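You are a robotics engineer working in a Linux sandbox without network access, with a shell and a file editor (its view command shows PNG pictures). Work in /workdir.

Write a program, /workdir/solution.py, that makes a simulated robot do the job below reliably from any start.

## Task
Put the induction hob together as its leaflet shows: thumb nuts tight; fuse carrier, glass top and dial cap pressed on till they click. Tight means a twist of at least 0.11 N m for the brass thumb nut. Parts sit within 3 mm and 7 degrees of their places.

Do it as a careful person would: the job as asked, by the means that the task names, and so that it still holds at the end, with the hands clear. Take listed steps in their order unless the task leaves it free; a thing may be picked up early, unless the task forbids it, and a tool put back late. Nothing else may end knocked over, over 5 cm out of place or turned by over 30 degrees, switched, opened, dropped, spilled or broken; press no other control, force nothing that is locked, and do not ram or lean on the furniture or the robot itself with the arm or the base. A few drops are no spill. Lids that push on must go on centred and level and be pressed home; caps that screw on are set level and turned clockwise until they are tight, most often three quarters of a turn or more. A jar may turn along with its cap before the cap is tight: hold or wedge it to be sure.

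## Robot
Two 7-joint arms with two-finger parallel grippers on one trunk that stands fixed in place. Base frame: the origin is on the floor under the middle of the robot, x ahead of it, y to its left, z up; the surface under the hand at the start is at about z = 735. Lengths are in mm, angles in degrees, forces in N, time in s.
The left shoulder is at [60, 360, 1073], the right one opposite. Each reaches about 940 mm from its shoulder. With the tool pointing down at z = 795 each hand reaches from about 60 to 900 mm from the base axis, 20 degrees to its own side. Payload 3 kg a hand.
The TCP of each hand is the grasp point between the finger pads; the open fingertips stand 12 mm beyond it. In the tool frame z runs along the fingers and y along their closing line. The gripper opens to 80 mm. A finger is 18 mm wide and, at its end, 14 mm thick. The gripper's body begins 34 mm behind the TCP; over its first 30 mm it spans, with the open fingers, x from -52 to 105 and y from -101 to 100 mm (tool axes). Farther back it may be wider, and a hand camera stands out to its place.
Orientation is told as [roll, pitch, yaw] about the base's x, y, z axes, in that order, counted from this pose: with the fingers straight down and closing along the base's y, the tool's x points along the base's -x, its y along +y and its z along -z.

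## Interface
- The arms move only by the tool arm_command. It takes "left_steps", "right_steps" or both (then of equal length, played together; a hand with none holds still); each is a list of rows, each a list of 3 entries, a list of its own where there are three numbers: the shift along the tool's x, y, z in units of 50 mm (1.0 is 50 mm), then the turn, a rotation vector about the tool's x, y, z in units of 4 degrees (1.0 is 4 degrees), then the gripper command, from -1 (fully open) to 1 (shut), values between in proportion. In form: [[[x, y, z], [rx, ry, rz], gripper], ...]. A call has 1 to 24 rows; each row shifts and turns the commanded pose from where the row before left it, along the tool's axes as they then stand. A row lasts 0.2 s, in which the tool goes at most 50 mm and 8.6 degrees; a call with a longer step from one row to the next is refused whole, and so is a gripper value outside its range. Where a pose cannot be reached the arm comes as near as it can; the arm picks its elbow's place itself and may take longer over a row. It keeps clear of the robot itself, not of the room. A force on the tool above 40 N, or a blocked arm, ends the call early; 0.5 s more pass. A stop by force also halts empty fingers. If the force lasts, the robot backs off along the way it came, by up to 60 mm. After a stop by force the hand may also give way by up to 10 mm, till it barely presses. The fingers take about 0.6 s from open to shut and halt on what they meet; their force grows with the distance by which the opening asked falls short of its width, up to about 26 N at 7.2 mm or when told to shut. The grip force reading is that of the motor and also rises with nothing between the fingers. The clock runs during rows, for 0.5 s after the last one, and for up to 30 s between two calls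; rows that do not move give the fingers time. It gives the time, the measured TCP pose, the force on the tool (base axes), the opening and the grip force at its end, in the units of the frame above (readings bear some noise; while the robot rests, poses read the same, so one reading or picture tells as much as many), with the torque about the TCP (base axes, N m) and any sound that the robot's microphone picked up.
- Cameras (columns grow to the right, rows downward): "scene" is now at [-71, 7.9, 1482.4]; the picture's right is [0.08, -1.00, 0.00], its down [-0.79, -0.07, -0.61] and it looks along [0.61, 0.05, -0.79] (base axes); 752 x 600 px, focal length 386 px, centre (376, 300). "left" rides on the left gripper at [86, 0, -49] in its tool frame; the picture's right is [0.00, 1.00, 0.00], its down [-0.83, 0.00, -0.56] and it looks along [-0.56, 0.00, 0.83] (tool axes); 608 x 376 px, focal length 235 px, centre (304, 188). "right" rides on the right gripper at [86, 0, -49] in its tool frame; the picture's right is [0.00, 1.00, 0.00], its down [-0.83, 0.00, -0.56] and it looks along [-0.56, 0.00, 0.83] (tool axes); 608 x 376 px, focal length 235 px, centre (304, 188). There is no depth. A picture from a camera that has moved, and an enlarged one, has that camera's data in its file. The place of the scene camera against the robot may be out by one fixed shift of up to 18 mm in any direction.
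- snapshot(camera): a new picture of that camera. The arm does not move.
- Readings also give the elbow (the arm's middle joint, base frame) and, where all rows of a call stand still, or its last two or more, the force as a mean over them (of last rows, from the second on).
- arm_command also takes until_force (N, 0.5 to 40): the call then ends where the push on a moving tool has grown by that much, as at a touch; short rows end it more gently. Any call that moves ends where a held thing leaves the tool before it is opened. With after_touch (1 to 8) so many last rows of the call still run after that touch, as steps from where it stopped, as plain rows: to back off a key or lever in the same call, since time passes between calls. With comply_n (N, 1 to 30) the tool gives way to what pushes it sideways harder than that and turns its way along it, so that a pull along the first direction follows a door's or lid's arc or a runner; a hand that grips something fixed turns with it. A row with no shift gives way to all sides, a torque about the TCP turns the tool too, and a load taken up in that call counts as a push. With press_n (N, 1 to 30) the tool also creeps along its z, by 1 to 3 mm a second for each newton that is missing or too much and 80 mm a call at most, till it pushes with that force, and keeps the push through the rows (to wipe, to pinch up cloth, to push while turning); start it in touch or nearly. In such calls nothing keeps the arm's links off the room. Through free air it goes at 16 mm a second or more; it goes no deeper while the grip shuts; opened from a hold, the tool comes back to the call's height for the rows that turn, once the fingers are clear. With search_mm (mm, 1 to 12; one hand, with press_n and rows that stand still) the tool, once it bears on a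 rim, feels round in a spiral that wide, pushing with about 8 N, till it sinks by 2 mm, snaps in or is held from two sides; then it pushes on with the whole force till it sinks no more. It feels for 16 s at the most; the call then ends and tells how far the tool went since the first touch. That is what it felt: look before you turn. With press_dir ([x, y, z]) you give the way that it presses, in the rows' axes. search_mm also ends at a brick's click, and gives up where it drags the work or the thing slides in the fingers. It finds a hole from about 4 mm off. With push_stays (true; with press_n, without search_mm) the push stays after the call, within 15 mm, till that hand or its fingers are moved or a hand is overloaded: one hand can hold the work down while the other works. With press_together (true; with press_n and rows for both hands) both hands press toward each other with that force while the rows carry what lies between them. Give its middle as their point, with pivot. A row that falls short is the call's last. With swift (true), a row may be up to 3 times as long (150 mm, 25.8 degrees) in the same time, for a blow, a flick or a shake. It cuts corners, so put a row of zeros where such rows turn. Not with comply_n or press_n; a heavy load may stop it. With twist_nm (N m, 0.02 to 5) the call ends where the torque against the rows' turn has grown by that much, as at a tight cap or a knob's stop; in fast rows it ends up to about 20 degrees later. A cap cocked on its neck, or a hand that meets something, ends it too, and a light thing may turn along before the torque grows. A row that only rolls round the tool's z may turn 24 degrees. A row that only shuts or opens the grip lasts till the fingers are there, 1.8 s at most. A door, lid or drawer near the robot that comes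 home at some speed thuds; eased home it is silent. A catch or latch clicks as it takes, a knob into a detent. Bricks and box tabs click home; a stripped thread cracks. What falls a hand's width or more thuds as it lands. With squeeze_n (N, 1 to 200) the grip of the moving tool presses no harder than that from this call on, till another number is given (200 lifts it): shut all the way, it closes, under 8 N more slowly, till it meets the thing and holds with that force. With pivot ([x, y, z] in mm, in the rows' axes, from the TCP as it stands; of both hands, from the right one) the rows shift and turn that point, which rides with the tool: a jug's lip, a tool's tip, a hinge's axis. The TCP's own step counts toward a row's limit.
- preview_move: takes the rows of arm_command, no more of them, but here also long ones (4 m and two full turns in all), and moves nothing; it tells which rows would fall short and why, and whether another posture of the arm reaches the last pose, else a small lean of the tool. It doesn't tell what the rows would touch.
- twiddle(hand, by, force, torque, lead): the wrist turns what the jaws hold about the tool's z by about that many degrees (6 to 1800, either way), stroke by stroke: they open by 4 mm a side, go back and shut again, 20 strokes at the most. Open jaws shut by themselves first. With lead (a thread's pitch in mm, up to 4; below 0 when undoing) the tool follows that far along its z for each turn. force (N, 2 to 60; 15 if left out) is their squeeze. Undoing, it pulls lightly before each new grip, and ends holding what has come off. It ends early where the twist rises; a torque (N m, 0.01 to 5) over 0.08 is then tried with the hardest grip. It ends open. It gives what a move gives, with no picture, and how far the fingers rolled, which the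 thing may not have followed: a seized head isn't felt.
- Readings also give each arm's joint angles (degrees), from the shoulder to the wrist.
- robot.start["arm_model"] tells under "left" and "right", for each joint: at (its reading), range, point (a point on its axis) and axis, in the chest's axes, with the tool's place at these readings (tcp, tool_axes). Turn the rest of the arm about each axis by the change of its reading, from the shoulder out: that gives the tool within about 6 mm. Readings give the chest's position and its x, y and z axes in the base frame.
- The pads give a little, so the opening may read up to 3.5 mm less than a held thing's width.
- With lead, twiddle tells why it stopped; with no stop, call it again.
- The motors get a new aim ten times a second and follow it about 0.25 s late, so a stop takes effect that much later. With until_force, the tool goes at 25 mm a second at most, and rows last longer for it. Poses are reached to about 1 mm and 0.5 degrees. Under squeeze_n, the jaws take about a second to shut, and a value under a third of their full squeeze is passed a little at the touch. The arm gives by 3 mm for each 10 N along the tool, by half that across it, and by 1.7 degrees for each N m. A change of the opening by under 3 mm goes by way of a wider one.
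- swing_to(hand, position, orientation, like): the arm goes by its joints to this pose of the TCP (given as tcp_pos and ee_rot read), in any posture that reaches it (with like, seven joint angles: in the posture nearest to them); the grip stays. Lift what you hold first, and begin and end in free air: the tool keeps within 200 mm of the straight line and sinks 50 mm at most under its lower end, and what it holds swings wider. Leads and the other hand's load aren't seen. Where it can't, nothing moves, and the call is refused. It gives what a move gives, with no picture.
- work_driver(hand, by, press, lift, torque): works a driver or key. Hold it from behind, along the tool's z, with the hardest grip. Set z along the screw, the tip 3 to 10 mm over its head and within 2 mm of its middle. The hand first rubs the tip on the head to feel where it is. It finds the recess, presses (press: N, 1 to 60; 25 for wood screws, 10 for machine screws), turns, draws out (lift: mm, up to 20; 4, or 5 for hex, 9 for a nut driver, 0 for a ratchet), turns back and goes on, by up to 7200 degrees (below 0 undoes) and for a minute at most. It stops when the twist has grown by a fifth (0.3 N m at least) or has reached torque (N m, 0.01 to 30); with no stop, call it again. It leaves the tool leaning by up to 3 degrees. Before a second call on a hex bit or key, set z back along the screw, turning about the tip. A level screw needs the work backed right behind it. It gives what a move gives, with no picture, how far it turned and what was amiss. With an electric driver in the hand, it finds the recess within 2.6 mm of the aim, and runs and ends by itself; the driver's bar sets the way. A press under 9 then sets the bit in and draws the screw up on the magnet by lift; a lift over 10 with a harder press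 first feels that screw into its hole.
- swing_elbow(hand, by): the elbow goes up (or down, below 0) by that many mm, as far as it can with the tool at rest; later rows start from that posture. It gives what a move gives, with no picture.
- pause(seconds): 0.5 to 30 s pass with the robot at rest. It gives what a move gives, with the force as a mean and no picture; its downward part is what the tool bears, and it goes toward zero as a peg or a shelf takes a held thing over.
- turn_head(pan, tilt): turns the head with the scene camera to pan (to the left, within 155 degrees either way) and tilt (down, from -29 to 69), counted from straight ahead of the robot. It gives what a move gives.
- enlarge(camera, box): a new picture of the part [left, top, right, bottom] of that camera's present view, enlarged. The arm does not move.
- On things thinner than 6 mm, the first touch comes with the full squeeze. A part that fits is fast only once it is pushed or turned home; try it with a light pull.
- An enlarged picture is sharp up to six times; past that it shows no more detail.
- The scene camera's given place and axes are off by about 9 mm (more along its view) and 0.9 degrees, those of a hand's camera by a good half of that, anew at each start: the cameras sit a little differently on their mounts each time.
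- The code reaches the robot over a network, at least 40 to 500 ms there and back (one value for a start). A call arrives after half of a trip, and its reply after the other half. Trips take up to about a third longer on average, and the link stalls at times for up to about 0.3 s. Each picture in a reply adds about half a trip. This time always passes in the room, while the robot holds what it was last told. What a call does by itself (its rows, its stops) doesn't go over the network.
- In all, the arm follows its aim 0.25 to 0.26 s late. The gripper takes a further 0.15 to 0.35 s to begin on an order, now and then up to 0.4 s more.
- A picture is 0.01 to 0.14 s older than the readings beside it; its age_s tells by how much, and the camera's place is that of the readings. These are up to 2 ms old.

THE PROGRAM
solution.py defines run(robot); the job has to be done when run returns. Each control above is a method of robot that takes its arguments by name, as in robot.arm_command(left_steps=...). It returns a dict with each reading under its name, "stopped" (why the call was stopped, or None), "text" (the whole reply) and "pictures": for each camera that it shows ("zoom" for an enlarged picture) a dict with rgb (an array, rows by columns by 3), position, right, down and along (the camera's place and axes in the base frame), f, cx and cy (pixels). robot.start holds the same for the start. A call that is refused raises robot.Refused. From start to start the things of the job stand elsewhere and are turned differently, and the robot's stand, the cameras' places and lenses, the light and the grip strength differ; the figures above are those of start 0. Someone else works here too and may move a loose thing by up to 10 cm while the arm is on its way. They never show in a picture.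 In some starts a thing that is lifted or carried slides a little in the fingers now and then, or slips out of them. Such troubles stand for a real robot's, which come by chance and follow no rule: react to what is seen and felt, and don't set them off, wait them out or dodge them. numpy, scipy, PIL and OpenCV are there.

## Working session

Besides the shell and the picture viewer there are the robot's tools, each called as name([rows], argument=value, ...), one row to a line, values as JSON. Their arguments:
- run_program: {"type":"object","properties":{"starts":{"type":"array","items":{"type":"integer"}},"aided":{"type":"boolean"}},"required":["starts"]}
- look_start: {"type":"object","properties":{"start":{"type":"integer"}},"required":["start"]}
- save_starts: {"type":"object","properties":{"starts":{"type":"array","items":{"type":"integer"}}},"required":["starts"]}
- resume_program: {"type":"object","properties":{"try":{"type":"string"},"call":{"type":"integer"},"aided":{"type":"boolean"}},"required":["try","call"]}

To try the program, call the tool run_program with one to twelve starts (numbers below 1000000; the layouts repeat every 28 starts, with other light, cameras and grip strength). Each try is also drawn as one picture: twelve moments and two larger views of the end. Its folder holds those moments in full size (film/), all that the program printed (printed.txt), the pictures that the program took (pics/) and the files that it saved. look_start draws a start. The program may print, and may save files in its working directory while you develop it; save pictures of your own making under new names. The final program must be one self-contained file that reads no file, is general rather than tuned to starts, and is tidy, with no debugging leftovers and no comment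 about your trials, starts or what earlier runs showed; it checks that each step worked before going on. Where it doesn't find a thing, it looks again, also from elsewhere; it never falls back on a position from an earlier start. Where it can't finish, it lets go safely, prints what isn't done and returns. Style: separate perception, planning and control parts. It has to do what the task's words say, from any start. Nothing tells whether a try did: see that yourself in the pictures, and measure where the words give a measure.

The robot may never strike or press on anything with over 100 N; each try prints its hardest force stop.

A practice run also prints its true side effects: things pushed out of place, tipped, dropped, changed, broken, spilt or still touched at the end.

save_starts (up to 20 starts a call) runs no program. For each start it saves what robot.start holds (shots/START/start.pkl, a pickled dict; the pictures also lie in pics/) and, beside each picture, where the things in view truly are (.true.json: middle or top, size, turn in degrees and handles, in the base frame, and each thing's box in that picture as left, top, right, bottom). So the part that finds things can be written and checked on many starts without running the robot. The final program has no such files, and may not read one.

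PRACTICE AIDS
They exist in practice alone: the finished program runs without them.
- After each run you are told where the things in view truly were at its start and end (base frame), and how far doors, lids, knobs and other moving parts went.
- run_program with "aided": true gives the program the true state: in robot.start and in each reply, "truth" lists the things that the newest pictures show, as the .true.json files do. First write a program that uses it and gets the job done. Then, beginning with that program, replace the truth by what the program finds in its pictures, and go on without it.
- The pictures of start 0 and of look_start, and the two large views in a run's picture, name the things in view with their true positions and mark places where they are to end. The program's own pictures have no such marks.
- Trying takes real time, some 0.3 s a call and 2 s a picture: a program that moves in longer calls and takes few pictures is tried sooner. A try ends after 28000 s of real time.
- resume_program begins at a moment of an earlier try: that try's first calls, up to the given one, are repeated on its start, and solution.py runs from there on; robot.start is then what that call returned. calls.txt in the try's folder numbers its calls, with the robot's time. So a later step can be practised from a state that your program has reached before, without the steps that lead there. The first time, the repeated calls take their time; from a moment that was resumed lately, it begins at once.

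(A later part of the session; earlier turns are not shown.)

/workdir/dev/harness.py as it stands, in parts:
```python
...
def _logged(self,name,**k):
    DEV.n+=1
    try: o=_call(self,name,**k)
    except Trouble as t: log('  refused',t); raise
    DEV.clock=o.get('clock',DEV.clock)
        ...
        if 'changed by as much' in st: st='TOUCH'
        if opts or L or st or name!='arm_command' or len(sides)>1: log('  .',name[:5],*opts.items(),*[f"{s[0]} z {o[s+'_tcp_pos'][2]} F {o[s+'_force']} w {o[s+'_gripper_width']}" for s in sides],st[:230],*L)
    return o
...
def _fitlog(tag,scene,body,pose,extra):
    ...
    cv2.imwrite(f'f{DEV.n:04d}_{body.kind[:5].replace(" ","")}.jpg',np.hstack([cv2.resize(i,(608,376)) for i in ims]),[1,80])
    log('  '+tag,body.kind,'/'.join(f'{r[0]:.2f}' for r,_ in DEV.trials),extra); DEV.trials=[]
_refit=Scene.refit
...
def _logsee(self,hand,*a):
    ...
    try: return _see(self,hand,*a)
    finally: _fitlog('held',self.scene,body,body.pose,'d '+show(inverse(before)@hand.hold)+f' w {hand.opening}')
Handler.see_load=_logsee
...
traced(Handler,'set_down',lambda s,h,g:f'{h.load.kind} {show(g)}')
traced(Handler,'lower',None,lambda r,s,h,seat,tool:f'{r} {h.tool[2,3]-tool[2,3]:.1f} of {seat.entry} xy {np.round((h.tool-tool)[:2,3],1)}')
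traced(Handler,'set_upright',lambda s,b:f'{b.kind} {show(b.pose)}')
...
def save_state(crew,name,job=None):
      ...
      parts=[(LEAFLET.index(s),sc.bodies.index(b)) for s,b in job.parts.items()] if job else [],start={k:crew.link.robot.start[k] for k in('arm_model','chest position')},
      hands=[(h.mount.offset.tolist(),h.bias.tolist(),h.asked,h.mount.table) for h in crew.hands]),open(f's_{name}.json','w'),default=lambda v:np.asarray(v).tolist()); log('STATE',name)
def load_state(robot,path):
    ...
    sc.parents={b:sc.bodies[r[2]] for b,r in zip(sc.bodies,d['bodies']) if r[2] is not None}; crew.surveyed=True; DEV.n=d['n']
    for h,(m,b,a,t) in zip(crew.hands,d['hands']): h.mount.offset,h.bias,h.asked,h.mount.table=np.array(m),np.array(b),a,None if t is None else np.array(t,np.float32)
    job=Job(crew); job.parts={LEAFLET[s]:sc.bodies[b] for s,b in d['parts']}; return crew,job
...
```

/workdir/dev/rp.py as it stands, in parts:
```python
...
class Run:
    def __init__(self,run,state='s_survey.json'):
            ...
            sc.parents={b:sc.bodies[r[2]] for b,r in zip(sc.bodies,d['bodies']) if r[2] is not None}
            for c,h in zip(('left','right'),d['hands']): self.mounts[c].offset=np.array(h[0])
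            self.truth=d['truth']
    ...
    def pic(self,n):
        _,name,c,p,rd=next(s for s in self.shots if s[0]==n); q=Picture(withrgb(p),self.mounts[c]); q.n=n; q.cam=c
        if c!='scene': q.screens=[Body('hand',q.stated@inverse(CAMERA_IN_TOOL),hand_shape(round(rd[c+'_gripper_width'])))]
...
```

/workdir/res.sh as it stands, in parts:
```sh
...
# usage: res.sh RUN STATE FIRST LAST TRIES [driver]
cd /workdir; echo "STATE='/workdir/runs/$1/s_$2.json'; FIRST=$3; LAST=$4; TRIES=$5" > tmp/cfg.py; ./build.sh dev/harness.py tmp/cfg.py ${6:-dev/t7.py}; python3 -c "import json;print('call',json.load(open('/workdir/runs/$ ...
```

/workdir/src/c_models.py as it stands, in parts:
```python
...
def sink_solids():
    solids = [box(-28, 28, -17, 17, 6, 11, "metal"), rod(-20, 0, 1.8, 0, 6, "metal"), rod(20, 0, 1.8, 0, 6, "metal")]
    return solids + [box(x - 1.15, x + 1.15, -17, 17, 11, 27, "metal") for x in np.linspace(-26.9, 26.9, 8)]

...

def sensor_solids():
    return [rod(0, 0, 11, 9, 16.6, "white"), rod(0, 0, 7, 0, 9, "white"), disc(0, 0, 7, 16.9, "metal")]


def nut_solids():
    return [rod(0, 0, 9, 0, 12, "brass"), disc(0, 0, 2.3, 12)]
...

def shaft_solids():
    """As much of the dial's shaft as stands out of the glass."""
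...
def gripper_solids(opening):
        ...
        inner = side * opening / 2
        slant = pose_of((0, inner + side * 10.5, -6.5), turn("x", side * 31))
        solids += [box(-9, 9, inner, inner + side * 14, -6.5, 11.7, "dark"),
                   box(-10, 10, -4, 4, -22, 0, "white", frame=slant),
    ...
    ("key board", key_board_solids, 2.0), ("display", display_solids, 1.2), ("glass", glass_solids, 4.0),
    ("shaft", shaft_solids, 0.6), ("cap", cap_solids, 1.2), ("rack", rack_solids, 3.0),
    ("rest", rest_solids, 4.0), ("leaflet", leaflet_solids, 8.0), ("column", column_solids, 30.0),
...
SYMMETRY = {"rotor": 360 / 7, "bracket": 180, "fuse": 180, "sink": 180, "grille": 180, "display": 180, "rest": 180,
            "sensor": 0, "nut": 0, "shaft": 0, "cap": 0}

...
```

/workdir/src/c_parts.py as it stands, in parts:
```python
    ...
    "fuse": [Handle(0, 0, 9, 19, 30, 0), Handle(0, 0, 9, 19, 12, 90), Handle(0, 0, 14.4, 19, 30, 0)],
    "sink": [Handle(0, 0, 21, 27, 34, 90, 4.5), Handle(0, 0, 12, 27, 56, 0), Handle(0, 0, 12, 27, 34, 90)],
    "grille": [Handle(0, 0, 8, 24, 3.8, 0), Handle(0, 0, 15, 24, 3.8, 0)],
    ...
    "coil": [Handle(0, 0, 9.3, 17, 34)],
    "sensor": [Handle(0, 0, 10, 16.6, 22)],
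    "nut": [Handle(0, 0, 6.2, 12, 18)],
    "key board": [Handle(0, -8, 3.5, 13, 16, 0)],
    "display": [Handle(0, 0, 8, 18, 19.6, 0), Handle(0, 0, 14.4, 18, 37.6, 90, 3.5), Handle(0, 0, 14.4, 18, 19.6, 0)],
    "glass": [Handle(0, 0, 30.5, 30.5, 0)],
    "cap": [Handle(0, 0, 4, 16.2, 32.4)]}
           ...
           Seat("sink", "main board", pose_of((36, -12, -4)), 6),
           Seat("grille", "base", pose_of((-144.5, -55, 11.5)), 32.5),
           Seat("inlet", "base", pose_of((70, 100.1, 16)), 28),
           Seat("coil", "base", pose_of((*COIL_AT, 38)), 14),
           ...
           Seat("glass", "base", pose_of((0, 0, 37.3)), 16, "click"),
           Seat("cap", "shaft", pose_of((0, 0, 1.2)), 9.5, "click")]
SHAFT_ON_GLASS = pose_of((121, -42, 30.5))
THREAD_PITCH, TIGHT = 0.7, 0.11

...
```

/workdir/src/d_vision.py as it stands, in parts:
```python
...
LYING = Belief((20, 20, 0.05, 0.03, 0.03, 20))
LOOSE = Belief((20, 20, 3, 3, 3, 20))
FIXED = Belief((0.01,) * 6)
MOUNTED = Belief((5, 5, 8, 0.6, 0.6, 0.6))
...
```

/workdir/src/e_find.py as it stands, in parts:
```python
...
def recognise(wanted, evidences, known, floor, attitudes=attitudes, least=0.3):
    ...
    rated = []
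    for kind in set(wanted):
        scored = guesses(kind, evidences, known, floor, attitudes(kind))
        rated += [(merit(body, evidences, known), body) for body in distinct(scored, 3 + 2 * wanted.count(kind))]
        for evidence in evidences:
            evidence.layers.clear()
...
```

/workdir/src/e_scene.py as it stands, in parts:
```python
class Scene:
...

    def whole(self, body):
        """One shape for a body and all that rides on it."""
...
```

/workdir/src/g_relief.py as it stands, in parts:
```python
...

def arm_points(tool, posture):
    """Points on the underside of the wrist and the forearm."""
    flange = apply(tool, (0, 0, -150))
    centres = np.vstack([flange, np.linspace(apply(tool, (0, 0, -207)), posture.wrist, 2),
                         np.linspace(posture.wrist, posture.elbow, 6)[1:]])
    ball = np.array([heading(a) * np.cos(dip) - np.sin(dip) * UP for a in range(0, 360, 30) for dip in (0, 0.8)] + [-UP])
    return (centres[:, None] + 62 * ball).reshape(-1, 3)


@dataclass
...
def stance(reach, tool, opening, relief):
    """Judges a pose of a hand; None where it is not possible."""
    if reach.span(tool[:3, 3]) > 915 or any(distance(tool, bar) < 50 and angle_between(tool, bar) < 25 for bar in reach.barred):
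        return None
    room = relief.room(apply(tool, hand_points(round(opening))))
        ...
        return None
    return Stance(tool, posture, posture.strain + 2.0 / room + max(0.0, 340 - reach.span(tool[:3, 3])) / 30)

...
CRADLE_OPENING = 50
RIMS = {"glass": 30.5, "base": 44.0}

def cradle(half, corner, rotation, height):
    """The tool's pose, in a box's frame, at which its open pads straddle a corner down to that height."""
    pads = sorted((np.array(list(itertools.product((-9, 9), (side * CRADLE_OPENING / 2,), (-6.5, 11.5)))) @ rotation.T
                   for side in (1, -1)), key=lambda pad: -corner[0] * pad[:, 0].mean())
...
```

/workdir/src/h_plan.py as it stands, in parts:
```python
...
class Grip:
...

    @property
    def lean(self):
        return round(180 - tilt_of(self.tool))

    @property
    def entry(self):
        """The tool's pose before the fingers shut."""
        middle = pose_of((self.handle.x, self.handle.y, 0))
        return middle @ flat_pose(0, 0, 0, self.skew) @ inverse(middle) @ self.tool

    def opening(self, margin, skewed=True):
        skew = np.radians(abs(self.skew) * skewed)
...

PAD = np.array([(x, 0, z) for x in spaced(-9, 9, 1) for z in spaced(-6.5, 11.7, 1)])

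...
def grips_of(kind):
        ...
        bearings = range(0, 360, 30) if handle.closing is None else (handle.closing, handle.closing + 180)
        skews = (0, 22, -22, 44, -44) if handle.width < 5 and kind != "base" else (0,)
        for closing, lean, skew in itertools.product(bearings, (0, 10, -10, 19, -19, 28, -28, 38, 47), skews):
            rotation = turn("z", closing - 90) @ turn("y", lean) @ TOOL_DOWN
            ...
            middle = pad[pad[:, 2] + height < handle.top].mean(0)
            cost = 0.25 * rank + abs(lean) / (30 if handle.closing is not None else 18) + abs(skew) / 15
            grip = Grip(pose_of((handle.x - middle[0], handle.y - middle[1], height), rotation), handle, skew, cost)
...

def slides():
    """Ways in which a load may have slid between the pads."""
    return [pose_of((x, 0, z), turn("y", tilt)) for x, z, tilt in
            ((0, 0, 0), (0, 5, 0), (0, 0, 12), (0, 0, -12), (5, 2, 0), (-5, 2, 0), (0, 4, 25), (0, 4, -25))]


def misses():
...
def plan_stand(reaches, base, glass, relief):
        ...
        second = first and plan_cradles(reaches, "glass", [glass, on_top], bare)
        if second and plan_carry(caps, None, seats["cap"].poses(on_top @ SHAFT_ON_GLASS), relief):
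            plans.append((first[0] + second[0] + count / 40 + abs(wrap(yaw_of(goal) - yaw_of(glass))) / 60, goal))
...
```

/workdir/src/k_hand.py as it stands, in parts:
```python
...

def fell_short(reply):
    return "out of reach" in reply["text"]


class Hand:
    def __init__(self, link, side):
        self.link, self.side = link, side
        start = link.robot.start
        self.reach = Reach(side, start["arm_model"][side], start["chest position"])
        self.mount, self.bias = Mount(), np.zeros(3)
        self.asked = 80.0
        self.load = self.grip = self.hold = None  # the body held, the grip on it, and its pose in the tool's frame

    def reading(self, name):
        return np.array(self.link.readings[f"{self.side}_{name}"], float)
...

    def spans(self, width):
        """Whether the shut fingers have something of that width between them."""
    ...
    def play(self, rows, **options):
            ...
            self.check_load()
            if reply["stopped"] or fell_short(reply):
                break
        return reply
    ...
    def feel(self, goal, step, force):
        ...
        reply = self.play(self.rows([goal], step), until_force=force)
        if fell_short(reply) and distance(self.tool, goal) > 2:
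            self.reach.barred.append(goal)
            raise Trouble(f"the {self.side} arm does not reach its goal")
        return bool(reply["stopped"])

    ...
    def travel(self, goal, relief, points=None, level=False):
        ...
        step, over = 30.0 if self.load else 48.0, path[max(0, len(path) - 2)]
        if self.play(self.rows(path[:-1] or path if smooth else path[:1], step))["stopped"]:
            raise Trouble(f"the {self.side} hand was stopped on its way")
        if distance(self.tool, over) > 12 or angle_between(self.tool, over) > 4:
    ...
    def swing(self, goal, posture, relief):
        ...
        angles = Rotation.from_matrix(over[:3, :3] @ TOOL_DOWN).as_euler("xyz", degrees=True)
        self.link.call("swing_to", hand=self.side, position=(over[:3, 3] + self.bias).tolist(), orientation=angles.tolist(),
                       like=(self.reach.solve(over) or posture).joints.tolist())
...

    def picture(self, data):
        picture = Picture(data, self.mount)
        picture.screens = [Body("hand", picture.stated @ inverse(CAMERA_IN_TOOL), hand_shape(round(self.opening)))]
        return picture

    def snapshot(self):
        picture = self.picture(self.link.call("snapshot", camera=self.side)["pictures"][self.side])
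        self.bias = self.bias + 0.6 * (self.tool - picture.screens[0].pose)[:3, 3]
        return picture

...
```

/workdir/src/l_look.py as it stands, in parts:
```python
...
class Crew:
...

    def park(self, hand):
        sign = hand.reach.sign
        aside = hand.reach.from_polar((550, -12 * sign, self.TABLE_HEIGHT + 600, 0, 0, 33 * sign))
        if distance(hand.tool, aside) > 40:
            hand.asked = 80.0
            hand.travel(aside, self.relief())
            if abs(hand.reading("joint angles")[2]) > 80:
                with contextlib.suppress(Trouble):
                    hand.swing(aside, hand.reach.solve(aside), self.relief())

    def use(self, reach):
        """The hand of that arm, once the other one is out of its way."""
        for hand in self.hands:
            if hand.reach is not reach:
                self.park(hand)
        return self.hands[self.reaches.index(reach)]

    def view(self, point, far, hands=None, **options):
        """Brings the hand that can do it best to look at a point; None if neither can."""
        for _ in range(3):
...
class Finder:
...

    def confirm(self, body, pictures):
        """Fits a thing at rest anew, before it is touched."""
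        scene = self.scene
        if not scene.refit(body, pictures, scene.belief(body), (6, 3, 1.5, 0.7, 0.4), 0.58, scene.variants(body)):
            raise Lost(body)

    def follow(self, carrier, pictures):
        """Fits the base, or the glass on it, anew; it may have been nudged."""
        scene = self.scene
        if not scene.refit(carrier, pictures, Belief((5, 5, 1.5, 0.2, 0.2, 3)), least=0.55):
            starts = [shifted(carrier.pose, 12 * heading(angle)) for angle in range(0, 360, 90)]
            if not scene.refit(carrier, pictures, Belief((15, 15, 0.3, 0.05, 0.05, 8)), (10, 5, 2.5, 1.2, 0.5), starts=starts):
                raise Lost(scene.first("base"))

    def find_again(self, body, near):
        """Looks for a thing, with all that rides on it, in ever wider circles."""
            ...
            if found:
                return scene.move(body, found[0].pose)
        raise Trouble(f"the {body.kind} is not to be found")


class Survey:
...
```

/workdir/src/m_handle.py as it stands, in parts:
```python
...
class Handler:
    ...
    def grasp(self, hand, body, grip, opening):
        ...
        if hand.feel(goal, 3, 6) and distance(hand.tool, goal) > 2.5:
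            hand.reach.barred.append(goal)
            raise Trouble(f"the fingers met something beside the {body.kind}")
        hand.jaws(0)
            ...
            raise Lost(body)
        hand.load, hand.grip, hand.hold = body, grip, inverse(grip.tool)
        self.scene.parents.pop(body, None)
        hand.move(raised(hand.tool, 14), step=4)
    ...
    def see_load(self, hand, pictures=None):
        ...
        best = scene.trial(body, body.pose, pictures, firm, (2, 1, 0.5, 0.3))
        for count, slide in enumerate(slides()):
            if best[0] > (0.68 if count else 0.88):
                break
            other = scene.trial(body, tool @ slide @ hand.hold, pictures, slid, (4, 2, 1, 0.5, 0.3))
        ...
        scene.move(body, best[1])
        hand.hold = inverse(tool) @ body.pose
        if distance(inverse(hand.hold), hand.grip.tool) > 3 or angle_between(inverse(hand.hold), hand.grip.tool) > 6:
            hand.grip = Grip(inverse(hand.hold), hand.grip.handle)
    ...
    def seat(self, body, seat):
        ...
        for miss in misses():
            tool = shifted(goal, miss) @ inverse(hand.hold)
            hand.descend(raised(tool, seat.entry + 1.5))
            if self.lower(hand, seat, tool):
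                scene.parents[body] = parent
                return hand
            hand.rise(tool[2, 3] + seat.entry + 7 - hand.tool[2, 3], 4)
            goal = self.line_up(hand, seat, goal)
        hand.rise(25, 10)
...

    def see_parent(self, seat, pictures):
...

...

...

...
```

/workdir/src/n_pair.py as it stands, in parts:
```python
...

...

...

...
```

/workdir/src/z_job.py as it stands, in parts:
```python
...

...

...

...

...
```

```bash
cd /workdir; cp -r src tmp/src_023; cat > tmp/e1.py <<'E'
exec(open('/workdir/dev/ed.py').read())
# ---- hand
sub('k_hand','''def fell_short(reply):
    return "out of reach" in reply["text"]
''','''def fell_short(reply):
    return "out of reach" in reply["text"]


def halted(reply):
    return bool(reply["stopped"]) or "leant on" in reply["text"]
''')
sub('k_hand','''        self.mount, self.bias = Mount(), np.zeros(3)
''','''        self.mount, self.biases = Mount(), []  # how far the tool's reading lies from where each picture puts the tool
''')
sub('k_hand','''  # the body held, the grip on it, and its pose in the tool's frame
''','''  # the body held, the grip on it, and its pose in the tool's frame
        self.borne = 1.0  # how well the last pictures bore that pose out
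''')
put('k_hand','Hand.tool','''
    @property
    def tool(self):
        rotation = Rotation.from_euler("xyz", self.reading("ee_rot"), degrees=True).as_matrix()
        return pose_of(self.reading("tcp_pos"), rotation @ TOOL_DOWN)

    @property
    def wound(self):
        """Whether the upper arm has twisted round into a posture from which little can be reached."""
        return abs(self.reading("joint angles")[2]) > 90
''')
sub('k_hand','''            if reply["stopped"] or fell_short(reply):
                break''','''            if halted(reply) or fell_short(reply):
                break''')
put('k_hand','Hand.move','''
    def fail(self, goal, why):
        """Gives a goal up; it is not planned for again, unless an empty arm only has to be unwound."""
        if self.load or not self.wound:
            self.reach.barred.append(goal)
        raise Trouble(f"the {self.side} hand {why}")

    def move(self, *path, step=48.0):
        """Moves through free air."""
        reply = self.play(self.rows(path, step))
        if halted(reply) or (fell_short(reply) and distance(self.tool, path[-1]) > 2):
            self.fail(path[-1], "does not get to its goal")
''')
sub('k_hand','''        if fell_short(reply) and distance(self.tool, goal) > 2:
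            self.reach.barred.append(goal)
            raise Trouble(f"the {self.side} arm does not reach its goal")
        return bool(reply["stopped"])''','''        if "leant on" in reply["text"] or (fell_short(reply) and distance(self.tool, goal) > 2):
            self.fail(goal, "does not get to its goal")
        return bool(reply["stopped"])''')
sub('k_hand','''            self.reach.barred.append(goal)
            raise Trouble(f"the {self.side} hand finds no way to its goal")''','''            self.fail(goal, "finds no way to its goal")''')
sub('k_hand','''        if self.play(self.rows(path[:-1] or path if smooth else path[:1], step))["stopped"]:
            raise Trouble(f"the {self.side} hand was stopped on its way")''','''        if halted(self.play(self.rows(path[:-1] or path if smooth else path[:1], step))):
            self.fail(goal, "was stopped on its way")''')
sub('k_hand','(over[:3, 3] + self.bias).tolist()','over[:3, 3].tolist()')
put('k_hand','Hand.picture','''
    def picture(self, data):
        picture, back = Picture(data, self.mount), inverse(CAMERA_IN_TOOL)
        self.biases.append((self.tool - picture.stated @ back)[:3, 3])
        picture.stated = shifted(picture.stated, np.median(self.biases, axis=0))
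        picture.screens = [Body("hand", picture.stated @ back, hand_shape(round(self.opening)))]
        return picture
''')
put('k_hand','Hand.snapshot','''
    def snapshot(self):
        return self.picture(self.link.call("snapshot", camera=self.side)["pictures"][self.side])
''')
# ---- crew
put('l_look','Crew.park','''
    def park(self, hand):
        sign = hand.reach.sign
        aside = hand.reach.from_polar((550, -12 * sign, self.TABLE_HEIGHT + 600, 0, 0, 33 * sign))
        if distance(hand.tool, aside) > 40:
            hand.asked = 80.0
            hand.travel(aside, self.relief())
        if hand.wound:
            with contextlib.suppress(Trouble):
                hand.swing(aside, hand.reach.solve(aside), self.relief())
''')
sub('l_look','''            if hand.reach is not reach:
                self.park(hand)
        return self.hands[self.reaches.index(reach)]''','''            if hand.reach is not reach:
                self.park(hand)
        hand = self.hands[self.reaches.index(reach)]
        if hand.wound and not hand.load:
            self.park(hand)
        return hand''')
put('l_look','Finder.confirm','''
    def confirm(self, body, pictures):
        """Fits a thing at rest anew, before it is touched."""
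        scene = self.scene
        if not scene.refit(body, pictures, scene.belief(body), (6, 3, 1.5, 0.7, 0.4), 0.58, scene.variants(body)):
            raise Lost(body)
        if scene.ground(body):
            scene.refit(body, pictures, NUDGED)
''')
put('l_look','Finder.follow','''
    def follow(self, carrier, pictures):
        """Fits the base, or the glass on it, anew; it may have been nudged."""
        scene = self.scene
        if not scene.refit(carrier, pictures, NUDGED, least=0.55):
            starts = [shifted(carrier.pose, 12 * heading(angle)) for angle in range(0, 360, 90)]
            if not scene.refit(carrier, pictures, LYING, (10, 5, 2.5, 1.2, 0.5), starts=starts):
                raise Lost(scene.first("base"))
''')
sub('l_look','''                return scene.move(body, found[0].pose)
''','''                scene.move(body, found[0].pose)
                scene.ground(body)
                return
''')
sub('d_vision','''LOOSE = Belief((20, 20, 3, 3, 3, 20))
''','''NUDGED = Belief((4, 4, 0.02, 0.01, 0.01, 3))
''')
# ---- scene
sub('e_scene','"glass": 30.5','"glass": 31')
sub('e_scene','''    def whole(self, body):''','''    def ground(self, body):
        """Sets a thing that is seen about level on the table, the rest or the glass exactly there; whether it is."""
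        floor = self.floor(body.centre, body)
        level = tilt_of(body.pose) < (0.6 if body.kind == "glass" else 4) and abs(body.pose[2, 3] - floor) < 3.5
        if not level or (floor > self.table.z and body.kind not in ("base", "glass")):
            return False
        self.move(body, flat_pose(*body.pose[:2, 3], floor, yaw_of(body.pose)))
        return True

    def whole(self, body):''')
# ---- models
sub('c_models','30.5','31',0); sub('c_models','rod(-28, 0, 82.6, 30.1, 31, "glass")','rod(-28, 0, 82.6, 30.7, 31.1, "glass")')
put('c_models','shaft_solids','')
sub('c_models','("shaft", shaft_solids, 0.6), ',''); sub('c_models','"shaft": 0, ','')
sub('c_models','-6.5, 11.7, "dark"','-6, 12.2, "dark"'); sub('c_models','inner + side * 10.5, -6.5)','inner + side * 10.5, -6)')
sub('c_models','-17, 17, 11, 27, "metal"','-17, 17, 11, 28, "metal"')
sub('c_parts','Handle(0, 0, 30.5, 30.5, 0)','Handle(0, 0, 31, 31, 0)')
sub('c_parts','[Handle(0, 0, 21, 27, 34, 90, 4.5), Handle(0, 0, 12, 27, 56, 0), Handle(0, 0, 12, 27, 34, 90)]','[Handle(0, 0, 22, 28, 34, 90, 3.0), Handle(0, 0, 12, 28, 56, 0), Handle(0, 0, 12, 28, 34, 90)]')
sub('c_parts','Handle(0, 0, 6.2, 12, 18)','Handle(0, 0, 2.5, 12, 18, None, 3.0)')
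sub('c_parts','(-144.5, -55, 11.5)), 32.5','(-144.5, -55, 12)), 32'); sub('c_parts','(70, 100.1, 16)), 28','(70, 100.1, 15.6)), 28.4')
sub('c_parts','''Seat("cap", "shaft", pose_of((0, 0, 1.2)), 9.5, "click")]
SHAFT_ON_GLASS = pose_of((121, -42, 30.5))
THREAD_PITCH, TIGHT = 0.7, 0.11''','''Seat("cap", "glass", pose_of((121, -42, 31.1)), 10, "click")]
TIGHT = 0.11  # N m''')
sub('g_relief','"glass": 30.5','"glass": 31.0'); sub('g_relief','(-6.5, 11.5)','(-6.2, 11.8)')
sub('h_plan','spaced(-6.5, 11.7, 1)','spaced(-6, 12.2, 1)'); sub('h_plan','(11.7,)','(12.2,)')
sub('h_plan','poses(on_top @ SHAFT_ON_GLASS)','poses(on_top)')
# ---- planning
put('g_relief','arm_points','''
def arm_points(tool, posture):
    """Points on the underside of the wrist and the forearm, which bulges along the wrist's axis."""
    flange, bulge = apply(tool, (0, 0, -150)), 80 * unit(np.cross(tool[:3, 2], posture.wrist - tool[:3, 3]))
    forearm = np.linspace(posture.wrist, posture.elbow, 6)
    centres = np.vstack([flange, apply(tool, (0, 0, -207)), forearm, forearm[:2] + bulge, forearm[:2] - bulge])
    ball = np.array([heading(a) * np.cos(dip) - np.sin(dip) * UP for a in range(0, 360, 30) for dip in (0, 0.8)] + [-UP])
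    return (centres[:, None] + 62 * ball).reshape(-1, 3)
''')
sub('g_relief','''    if reach.span(tool[:3, 3]) > 915 or any(distance(tool, bar) < 50 and angle_between(tool, bar) < 25 for bar in reach.barred):
        return None''','''    span = reach.span(tool[:3, 3])
    if not 285 < span < 915 or any(distance(tool, bar) < 50 and angle_between(tool, bar) < 25 for bar in reach.barred):
        return None''')
sub('g_relief','340 - reach.span(tool[:3, 3])','340 - span')
put('h_plan','slides','''
def slides():
    """Ways in which a load may have slid between the pads, the likeliest first."""
    ways = ((0, 0, 0), (0, 4, 0), (0, 0, 12), (4, 0, 0), (4, 4, 0), (0, 8, 0), (0, 4, 12), (7, 3, 0), (0, 2, 25), (0, 6, 25))
    return [pose_of((sign * x, 0, z), turn("y", sign * tilt)) for x, z, tilt in ways for sign in (1, -1)[:1 + bool(x or tilt)]]
''')
sub('h_plan','''        skews = (0, 22, -22, 44, -44) if handle.width < 5 and kind != "base" else (0,)
''','''        turnable = kind != "base" and handle.width < 5 or kind in ("fuse", "inlet")
        skews = (0, 22, -22, 40, -40) if turnable else (0,)
''')
sub('h_plan','+ abs(skew) / 15','+ abs(skew) / (15 if handle.width < 5 else 7)')
E
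python3 tmp/e1.py; grep -n "LOOSE" src/*.py dev/*.py | head; grep -n "31" src/c_models.py | head -20; python3 - <<'E'
import json
d=json.load(open('/workdir/runs/023_start0/s_survey.json'))
for t in d['truth']:
    if t['name'] in('heat sensor','brass thumb nut','mains inlet','red fuse carrier'): print(t['name'],t['centre'],t['size'])
E
```

```text
52:            box(-58.5, -21.5, 12.4, 15.5, 2, 9, "white"), box(-58.5, -21.5, 28.5, 31.6, 2, 9, "white"),
106:    return [box(-156.2, 156.2, -118.1, 118.1, 0, 31, "grey", 0.5), patch(-143, 143, -105, 105, 31, "glass"),
107:            disc(121, -42, 4.7, 31), patch(110, 132, 10.5, 48.7, 31, "red"), disc(-28, 0, 82.6, 31, "glass")]
135:    return [rod(-28, 0, 82.6, 30.7, 31.1, "glass")]
141:              box(-17, 17, -20, 20, -31, 0, "dark", frame=pose_of((86, 0, -54), turn("y", -34))),
145:        slant = pose_of((0, inner + side * 10.5, -6), turn("x", side * 31))
mains inlet [238.0, 104.0, 745.0] [33.0, 23.0, 20.0]
red fuse carrier [837.0, -155.0, 744.0] [30.0, 12.0, 19.0]
brass thumb nut [430.0, 322.0, 741.0] [18.0, 18.0, 12.0]
brass thumb nut [455.0, 365.0, 741.0] [18.0, 18.0, 12.0]
brass thumb nut [496.0, 242.0, 741.0] [18.0, 18.0, 12.0]
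```

```bash
cd /workdir; cat > tmp/e2.py <<'E'
exec(open('/workdir/dev/ed.py').read())
sub('h_plan','''        turnable = kind != "base" and handle.width < 5 or kind in ("fuse", "inlet")
        skews = (0, 22, -22, 40, -40) if turnable else (0,)
''','''        skews = (0, 22, -22, 44, -44) if handle.width < 5 and kind != "base" else (0,)
''')
sub('h_plan','+ abs(skew) / (15 if handle.width < 5 else 7)','+ abs(skew) / 15')
# ---- handler
sub('m_handle','''        hand.load, hand.grip, hand.hold = body, grip, inverse(grip.tool)
''','''        hand.load, hand.grip, hand.hold, hand.borne = body, grip, inverse(grip.tool), 1.0
''')
sub('m_handle','''            hand.reach.barred.append(goal)
            raise Trouble(f"the fingers met something beside the {body.kind}")''','''            hand.fail(goal, f"met something beside the {body.kind}")''')
sub('m_handle','''        for count, slide in enumerate(slides()):
            if best[0] > (0.68 if count else 0.88):
                break''','''        for slide in slides():
            if best[0] > min(0.86, hand.borne - 0.04):
                break''')
sub('m_handle','''        hand.hold = inverse(tool) @ body.pose
''','''        hand.hold, hand.borne = inverse(tool) @ body.pose, max(best[0], 0.72)
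''')
sub('m_handle','''            tool = shifted(goal, miss) @ inverse(hand.hold)
            hand.descend(raised(tool, seat.entry + 1.5))
            if self.lower(hand, seat, tool):
                scene.parents[body] = parent
                return hand
            hand.rise(tool[2, 3] + seat.entry + 7 - hand.tool[2, 3], 4)
''','''            hand.descend(shifted(goal, miss + (seat.entry + 1.5) * UP) @ inverse(hand.hold))
            if self.lower(hand, seat, goal):
                scene.parents[body] = parent
                return hand
            hand.rise(seat.entry + 7 - hand.height_over(goal), 4)
''')
sub('k_hand','''    def spans(self, width):''','''    def height_over(self, goal):
        """How far the load is above a pose."""
        return (self.tool @ self.hold - goal)[2, 3]

    def spans(self, width):''')
put('m_handle','Handler.see_parent','''
    def see_parent(self, seat, pictures):
        parent = self.scene.first(seat.parent)
        carrier = parent if parent.kind == "glass" else self.scene.first("base")
        self.finder.follow(carrier, pictures)
        if parent is not carrier and not self.scene.refit(parent, pictures, SEATED, (1.5, 0.7, 0.4)):
            raise Lost(parent)
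''')
sub('d_vision','''FIXED = Belief''','''SEATED = Belief((0.7, 0.7, 0.02, 0.01, 0.01, 0.5))
FIXED = Belief''')
put('m_handle','Handler.lower','''
    def lower(self, hand, seat, goal):
        """Lowers the load into its seat, and feels for the way in if it meets the rim; whether it has gone in."""
        body, link = hand.load, self.crew.link
        for low, step, force in ((seat.entry - 3.5, 0.8, 4), (2.5, 2, 6), (-3, 1, 5)):
            if hand.height_over(goal) > low and hand.feel(raised(hand.tool, low - hand.height_over(goal)), step, force):
                break
        if hand.height_over(goal) > seat.entry - 2.5 and not link.clicked():
            hand.push(8, search_mm=3)
            if not link.clicked():
                goal = self.line_up(hand, seat, goal)
                if hand.height_over(goal) > seat.entry - 2 or np.linalg.norm((goal - body.pose)[:2, 3]) > 1.8:
                    return False
        if seat.fastening == "click" and not link.clicked():
            hand.push(22)
        elif not seat.fastening and hand.height_over(goal) > hand.grip.handle.short + 1.5:
            hand.push(8)
        return True
''')
put('m_handle','Handler.tighten','''
    def tighten(self, body, seat, hand=None):
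        """Screws a nut that sits on its stud down till it is tight; gives the hand that did it."""
        crew, parent, grip = self.crew, self.scene.first(seat.parent), grips_of(body.kind)[0]
        if hand is None:
            carry = plan_carry(holds_of(crew.reaches, body.kind, 0), None, seat.poses(parent.pose), crew.relief(body))
            if carry is None:
                raise Trouble(f"the {body.kind} can't be reached on its stud")
            hand = crew.use(carry.reach)
            hand.asked = grip.opening(4)
            hand.travel(raised(carry.goal @ grip.tool, 30), crew.relief())
            self.see_parent(seat, hand.pictures(body.cloud, 12))
        home = raised(seat.nearest(parent.pose, hand.tool @ inverse(grip.tool)) @ grip.tool, grip.handle.short)
        over, hand.load = raised(home, hand.tool[2, 3] - home[2, 3]), None
        if distance(hand.tool, over) > 1.2 or angle_between(hand.tool, over) > 2 or distance(over, home) > 6:
            hand.jaws(grip.opening(4))
            hand.move(over, step=4)
            hand.descend(home)
        hand.asked, tight = grip.opening(4), False
        for spell in range(5):
            stop = crew.link.call("twiddle", hand=hand.side, by=900, force=30, torque=1.3 * TIGHT, lead=0.25)["stopped"] or ""
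            hand.move(raised(hand.tool, home[2, 3] - hand.tool[2, 3]), step=4)
            tight = bool(stop or spell > 1) and self.resists(hand, grip)
            if tight or "nothing" in stop:
                break
        hand.rise(22, 6)
        hand.rise(23)
        self.scene.move(body, seat.nearest(parent.pose, body.pose))
        if "nothing" in stop and not tight:
            raise Lost(body)
        if not tight:
            raise Trouble(f"the {body.kind} does not come tight")
        return hand

    @staticmethod
    def resists(hand, grip):
        """Takes the nut that stands between the open fingers and turns it slowly; whether that needs the twist asked for."""
        hand.play([hand.row(rotvec=np.radians((0, 0, -12)))] * 2)
        hand.jaws(0)
        held = hand.spans(grip.handle.width)
        stopped = hand.play([hand.row(rotvec=np.radians((0, 0, 2.5)))] * 12, twist_nm=1.1 * TIGHT)["stopped"]
        hand.jaws(grip.opening(4))
        return held and bool(stopped)
''')
# ---- pair
put('n_pair','Pair.lower','''
    def lower(self, goal, begin, force):
        """Lowers the load from that height over the goal till the hands push with that force, it clicks, or it is off them."""
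        self.link.sounds.clear()
        with contextlib.suppress(Trouble):
            for height in np.arange(begin, -8, -1.5):
                self.carry(raised(goal, height), 3)
                if self.push > force or self.link.clicked():
                    return
''')
put('n_pair','Pair.release','''
    def release(self):
        """Draws the hands apart till they are clear of the load, and up."""
        wanted = self.gap + 12 * bool(self.grips)
        self.grips = None
        for _ in range(5):
            if self.gap < wanted - 1:
                self.move(self.spread([hand.tool for hand in self.hands], min(8.0, (wanted - self.gap) / 2 + 1)), step=4)
        for height, step in ((25, 8), (45, 25)):
            above = [raised(hand.tool, height) for hand in self.hands]
            if self.move(above, step)["stopped"]:
                self.move(above, step)
''')
sub('n_pair','''    @property
    def push(self):''','''    @property
    def gap(self):
        return distance(*(hand.tool for hand in self.hands))

    @property
    def push(self):''')
sub('n_pair','gap = distance(*(hand.tool for hand in self.hands)) + 2','gap = self.gap + 2')
sub('n_pair','if reply["stopped"] or fell_short(reply):','if halted(reply) or fell_short(reply):')
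sub('n_pair','Belief((3, 3, 0.5, 0.1, 0.1, 1.5))','NUDGED')
# ---- job
put('z_job','Job.close','''
    def close(self, seat):
        """Puts the glass on, and presses it home if it has not gone there."""
        glass, link = self.glass, self.crew.link
        self.pair.put_on(glass, seat)
        off = distance(glass.pose, self.base.pose @ seat.pose)
        if off < 8 and (off > 2.5 or not link.clicked()):
            self.handler.press(glass, 29)
        if not link.clicked():
            raise Trouble("the glass does not click")
        glass.pose = flat_pose(*glass.pose[:2, 3], (self.base.pose @ seat.pose)[2, 3], yaw_of(glass.pose))
        self.scene.parents[glass], self.parts[seat] = self.base, glass
        self.checked.add(seat)
''')
sub('z_job','''            raise Trouble(f"the {seat.kind} does not sit right")
''','''            raise Trouble(f"the {seat.kind} does not sit right")
        self.scene.move(body, seat.nearest(self.scene.parents[body].pose, body.pose))
''')
put('z_job','Job.working_relief','''
    def working_relief(self, body, *others):
        """The relief as it will be with the base on the glass, where it may wander a little, without that body."""
        glass, base = self.stack(self.working_shift)
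        bases = [Body("base", shifted(base.pose, 14 * heading(angle))) for angle in range(0, 360, 60)]
        return Relief(self.scene.table, [*self.scene.without(body, self.glass, self.base), glass, *bases, *others])
''')
# ---- recognise
sub('e_find','''    for kind in set(wanted):
        scored = guesses(kind, evidences, known, floor, attitudes(kind))
        rated += [(merit(body, evidences, known), body) for body in distinct(scored, 3 + 2 * wanted.count(kind))]
''','''    for kind, fallen in itertools.product(sorted(set(wanted)), (False, True)):
        ways = [attitude for attitude in attitudes(kind) if tipped(attitude) == fallen]
        scored = guesses(kind, evidences, known, floor, ways) if ways else []
        rated += [((0.87 if fallen else 1) * merit(body, evidences, known), body)
                  for body in distinct(scored, 3 + 2 * wanted.count(kind))]
''')
# ---- dev
sub('dev/harness.py','h.bias.tolist(),','np.median(h.biases,axis=0).tolist(),')
sub('dev/harness.py','h.mount.offset,h.bias,h.asked,h.mount.table=np.array(m),np.array(b),a','h.mount.offset,h.biases,h.asked,h.mount.table=np.array(m),[np.array(b)]*30,a')
sub('dev/harness.py',"""lambda r,s,h,seat,tool:f'{r} {h.tool[2,3]-tool[2,3]:.1f} of {seat.entry} xy {np.round((h.tool-tool)[:2,3],1)}')""","""lambda r,s,h,seat,goal:f'{r} {h.height_over(goal):.1f} of {seat.entry} xy {np.round((h.tool@h.hold-goal)[:2,3],1)}')
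traced(Handler,'resists',None,lambda r,h,g:f'{r} z {h.tool[2,3]:.1f}')""")
sub('dev/harness.py',"'d '+show(inverse(before)@hand.hold)+f' w","'d '+show(pose_of((hand.hold-before)[:3,3],hand.hold[:3,:3]@before[:3,:3].T))+f' w")
sub('dev/harness.py',"""log('  '+tag,body.kind,'/'.join(f'{r[0]:.2f}' for r,_ in DEV.trials),extra)""","""T=[r[0] for r,_ in DEV.trials]; log('  '+tag,body.kind,'/'.join(f'{v:.2f}' for v in T) if len(T)<5 else f'{T[0]:.2f}/{T[1]:.2f}/..{len(T)}../{max(T):.2f}',extra)""")
sub('dev/harness.py',"""    log('  '+tag""","""    log('  '+tag""") if False else None
sub('dev/harness.py',"""st[:230],*L)""","""st[:230],*L,*([f"T {o[sides[0]+'_wrist_torque'][2]}"] if name=='twiddle' or 'twist_nm' in k else []))""")
sub('dev/rp.py',"self.mounts[c].offset=np.array(h[0])","self.mounts[c].offset=np.array(h[0]); self.mounts[c].bias=np.array(h[1])*(int(run[:3])>23)")
sub('dev/rp.py',"q.n=n; q.cam=c","q.n=n; q.cam=c; q.stated=shifted(q.stated,getattr(self.mounts[c],'bias',0*UP))")
E
python3 tmp/e2.py; ./build.sh dev/harness.py dev/t6.py; grep -n "shaft\|SHAFT\|THREAD\|\.bias\b" src/*.py; grep -n "^def tilt_of" -A3 src/a_geometry.py; ls runs/023_start0/ | grep senso
```

```text
3033 solution.py
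93:def tilt_of(pose):
94-    return float(np.degrees(np.arccos(np.clip(pose[2, 2], -1, 1))))
95-
96-
f0200_senso.jpg
f0203_senso.jpg
f0210_senso.jpg
f0215_senso.jpg
f0224_senso.jpg
f0642_senso.jpg
f0649_senso.jpg
f0654_senso.jpg
f0659_senso.jpg
f0670_senso.jpg
```

```bash
cd /workdir; grep -E "senso" runs/023_start0/log.txt | cut -c1-170 | head -14; python3 - <<'E'
import json,glob
for f in sorted(glob.glob('/workdir/shots/*/pics/*.true.json'))[:400]:
    d=json.load(open(f)); d=d if isinstance(d,list) else d.get('things',d)
    for t in d:
        if t['name']=='heat sensor': print(f,t); raise SystemExit
E
cat > tmp/a.py <<'E'
exec(open('/workdir/dev/rp.py').read())
R=Run('023_start0','s_08coil.json')
ims=[]
for n in (200,642,649,654):
    p=R.pic(n); ims.append(gam(p.rgb[...,::-1],.9))
cv2.imwrite('tmp/o.png',np.vstack([np.hstack(ims[:2]),np.hstack(ims[2:])]))
E
python3 tmp/a.py
```

```text
[99 210s] missing ['sensor', 'nut'] table 735.0983995402827 731.0300240122986 ['-1.2 -2.3 7.3 0.1 -0.0 0.3', '2.0 0.3 1.7 -0.4 0.6 -0.1'] cpu 48.212256369
[132 265s]   recognise sensor 1 views: 
[135 268s]   recognise sensor 1 views: 
[192 353s]   recognise sensor 1 views: sensor 0.40 @376,-16
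[195 356s]   recognise sensor 1 views: sensor 0.96 @376,-16
[195 356s] clear_away sensor [134.  27.   8.]
[200 369s]   fit sensor 0.89 d 0.7 0.0 -0.1 -0.0 0.0 0.0
[203 373s]   fit sensor 0.90 d -0.0 0.1 -0.0 -0.0 0.0 0.0
[203 373s] grasp sensor left lean 19 skew 0 handle 22 open 34 vs truth [1.  0.2 0.4] yaw 0.0 tilt 0
[210 379s]   held sensor 0.84/0.89 d -1.3 -1.1 -1.2 -1.6 2.6 -0.0 w 20.7
[210 379s] set_down sensor 720.2 585.0 735.1 0.0 0.0 180.0
[215 389s]   held sensor 0.91 d 0.2 0.2 -0.1 0.5 -0.9 -0.0 w 20.6
[224 398s]   fit sensor 0.97 d 1.1 0.7 -0.1 -0.0 0.0 0.0
[642 1034s]   fit sensor 0.78 d -0.2 0.2 0.1 -0.0 -0.0 0.0
/workdir/shots/1/pics/000_left.true.json {'name': 'heat sensor', 'centre': [630.0, -364.0, 743.0], 'size': [22.0, 22.0, 17.0], 'yaw': 156.0, 'tilt': 0, 'foot_top_z': [735.0, 752.0]}
```

View /workdir/tmp/o.png

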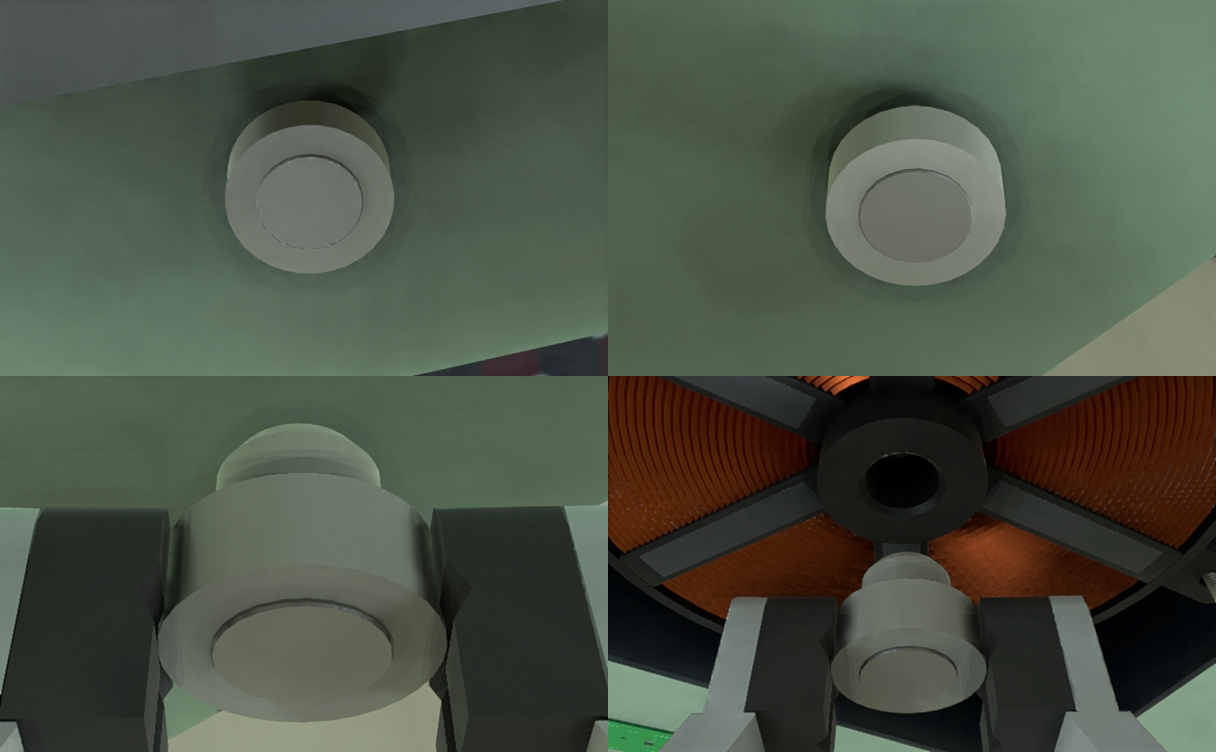

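```bash
cd /workdir; ./build.sh dev/harness.py dev/t6.py >/dev/null; cat > tmp/a.py <<'E'
exec(open('/workdir/dev/rp.py').read())
from scipy.optimize import least_squares
R=Run('023_start0','s_08coil.json')
p=R.pic(649); 
# hand-read image points (picture coords)
def ring(r,z,pose): return p.project(apply(pose,[(r*np.cos(a),r*np.sin(a),z) for a in np.radians(np.arange(0,360,.5))]))
tool=p.screens[0].pose
b=Body('sensor',tool@inverse(grips_of('sensor')[0].tool),Shape([rod(0,0,11,9,16.3,'white')],1.0))
p.screens=[]
best=None
for dx in (-2,0,2):
  for dz in (-2,0,2):
    t=Body('sensor',tool@pose_of((dx,0,dz))@inverse(grips_of('sensor')[0].tool),b.shape)
    r=fit({t:Belief((3,3,3,1,1,1))},[p],[],(3,1.5,.7,.3,.2))[t]
    if best is None or r.borne>best[0]: best=(r.borne,t.pose)
print(best[0],(inverse(tool)@best[1]).round(2)[:3])
pose=best[1]; g=cv2.GaussianBlur(p.rgb.astype('f4').mean(2),(0,0),1); G=np.hypot(cv2.Sobel(g,5,1,0),cv2.Sobel(g,5,0,1))
eye=apply(inverse(pose),p.eye); a0=np.degrees(np.arctan2(eye[1],eye[0]))
def score(r,z,half):
    A=np.radians(a0+np.arange(-half,half,2.)); P=p.project(apply(pose,np.c_[r*np.cos(A),r*np.sin(A),z+0*A])); return np.minimum(sample(G,P[None]),12).mean()
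for name,rs,zs,half in(('top',(10,12),(15,18),180),('low',(10,12),(7,11),60),('disc',(6,8),(15.5,18),180),('stem',(5,8),(-2,1.2),75),('mid',(6,8),(1.2,5),70)):
    S=sorted(((score(r,z,half),r,z) for r in np.arange(*rs,.05) for z in np.arange(*zs,.05)),reverse=True)
    out=[]
    for s in S:
        if all(abs(s[2]-o[2])>.45 for o in out): out.append(s)
        if len(out)>2: break
    print(name,np.round(out,2).tolist())
E
python3 tmp/a.py
```

```text
0.9627192240791622 [[ 0.    1.    0.   -0.33]
 [ 1.   -0.    0.    0.17]
 [ 0.    0.   -1.   21.13]]
top [[10.97, 10.85, 16.45], [8.67, 11.4, 16.0], [6.93, 10.05, 16.9]]
low [[11.83, 10.6, 8.6], [11.64, 11.15, 9.1], [11.34, 10.1, 8.1]]
disc [[11.08, 6.8, 16.95], [8.82, 7.05, 16.5], [8.44, 7.95, 17.9]]
stem [[12.0, 6.6, 1.0], [11.98, 6.25, 0.55], [11.96, 5.6, -0.25]]
mid [[12.0, 7.2, 2.05], [11.98, 6.75, 1.6], [11.76, 7.55, 4.85]]
```

```bash
cd /workdir; cat > tmp/e3.py <<'E'
exec(open('/workdir/dev/ed.py').read())
put('c_models','sensor_solids','''
def sensor_solids():
    return [rod(0, 0, 11, 9, 16.4, "white"), rod(0, 0, 7, 2.6, 9, "white"), rod(0, 0, 5.8, 0, 2.6, "white"),
            disc(0, 0, 6.9, 17, "metal")]
''')
sub('c_parts','Handle(0, 0, 10, 16.6, 22)','Handle(0, 0, 10, 16.4, 22)')
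E
python3 tmp/e3.py; ./build.sh dev/harness.py dev/t6.py; cat > tmp/a.py <<'E'
exec(open('/workdir/dev/rp.py').read())
R=Run('023_start0','s_08coil.json'); ims=[]
for n in (210,215,649,654):
    p=R.pic(n); tool=p.screens[0].pose
    t=Body('sensor',tool@pose_of((0,0,21),TOOL_DOWN))
    r=fit({t:Belief((3,3,3,1,1,1))},[p],[],(3,1.5,.7,.3,.2))[t]; print(n,r.borne,(inverse(tool)@t.pose).round(2)[:3,3]); ims.append(draw(p,[t]))
cv2.imwrite('tmp/o.png',np.hstack(ims[1:3]))
E
python3 tmp/a.py; sed -n 1,40p src/b_shapes.py | grep -n bevel
```

```text
3034 solution.py
210 0.355785660780608 [ 1.62  0.52 20.21]
215 0.47598198744715026 [ 0.47  0.35 20.85]
649 0.8370996232074928 [-1.11  0.21 21.61]
654 0.8488984029279216 [-0.54  0.21 21.23]
13:    bevel: float = 0.0
```

View /workdir/tmp/o.png

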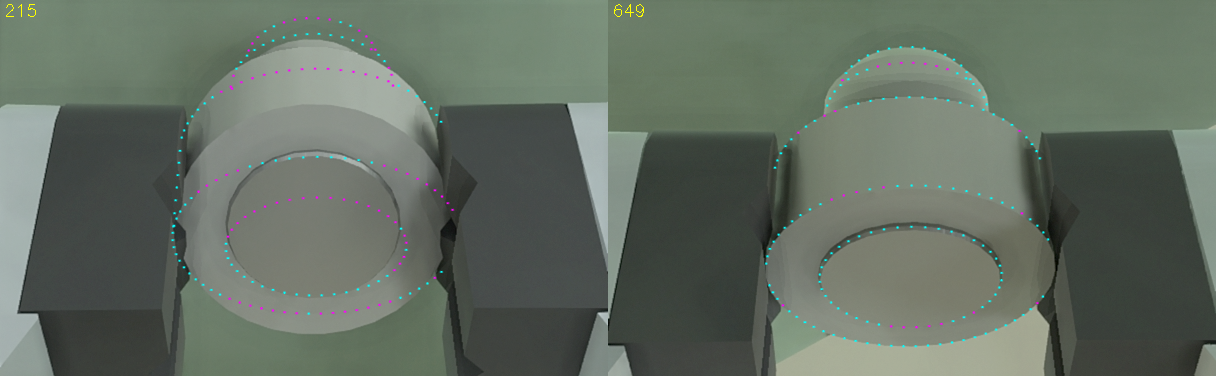

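```bash
cd /workdir; ls -d runs/023* runs/022* | tr '\n' ' '; python3 - <<'E'
exec(open('/workdir/dev/ed.py').read())
sub('dev/harness.py',"    DEV.n+=1\n","    DEV.n+=1\n    if DEV.clock>2500: raise RuntimeError('TIME CAP')\n")
E
./build.sh dev/harness.py dev/t6.py
```

```text
runs/022_start0 runs/022_start10 runs/022_start4 runs/022_start5 runs/023_start0 runs/023_start1 runs/023_start10 runs/023_start2 runs/023_start4 runs/023_start5 3035 solution.py
```

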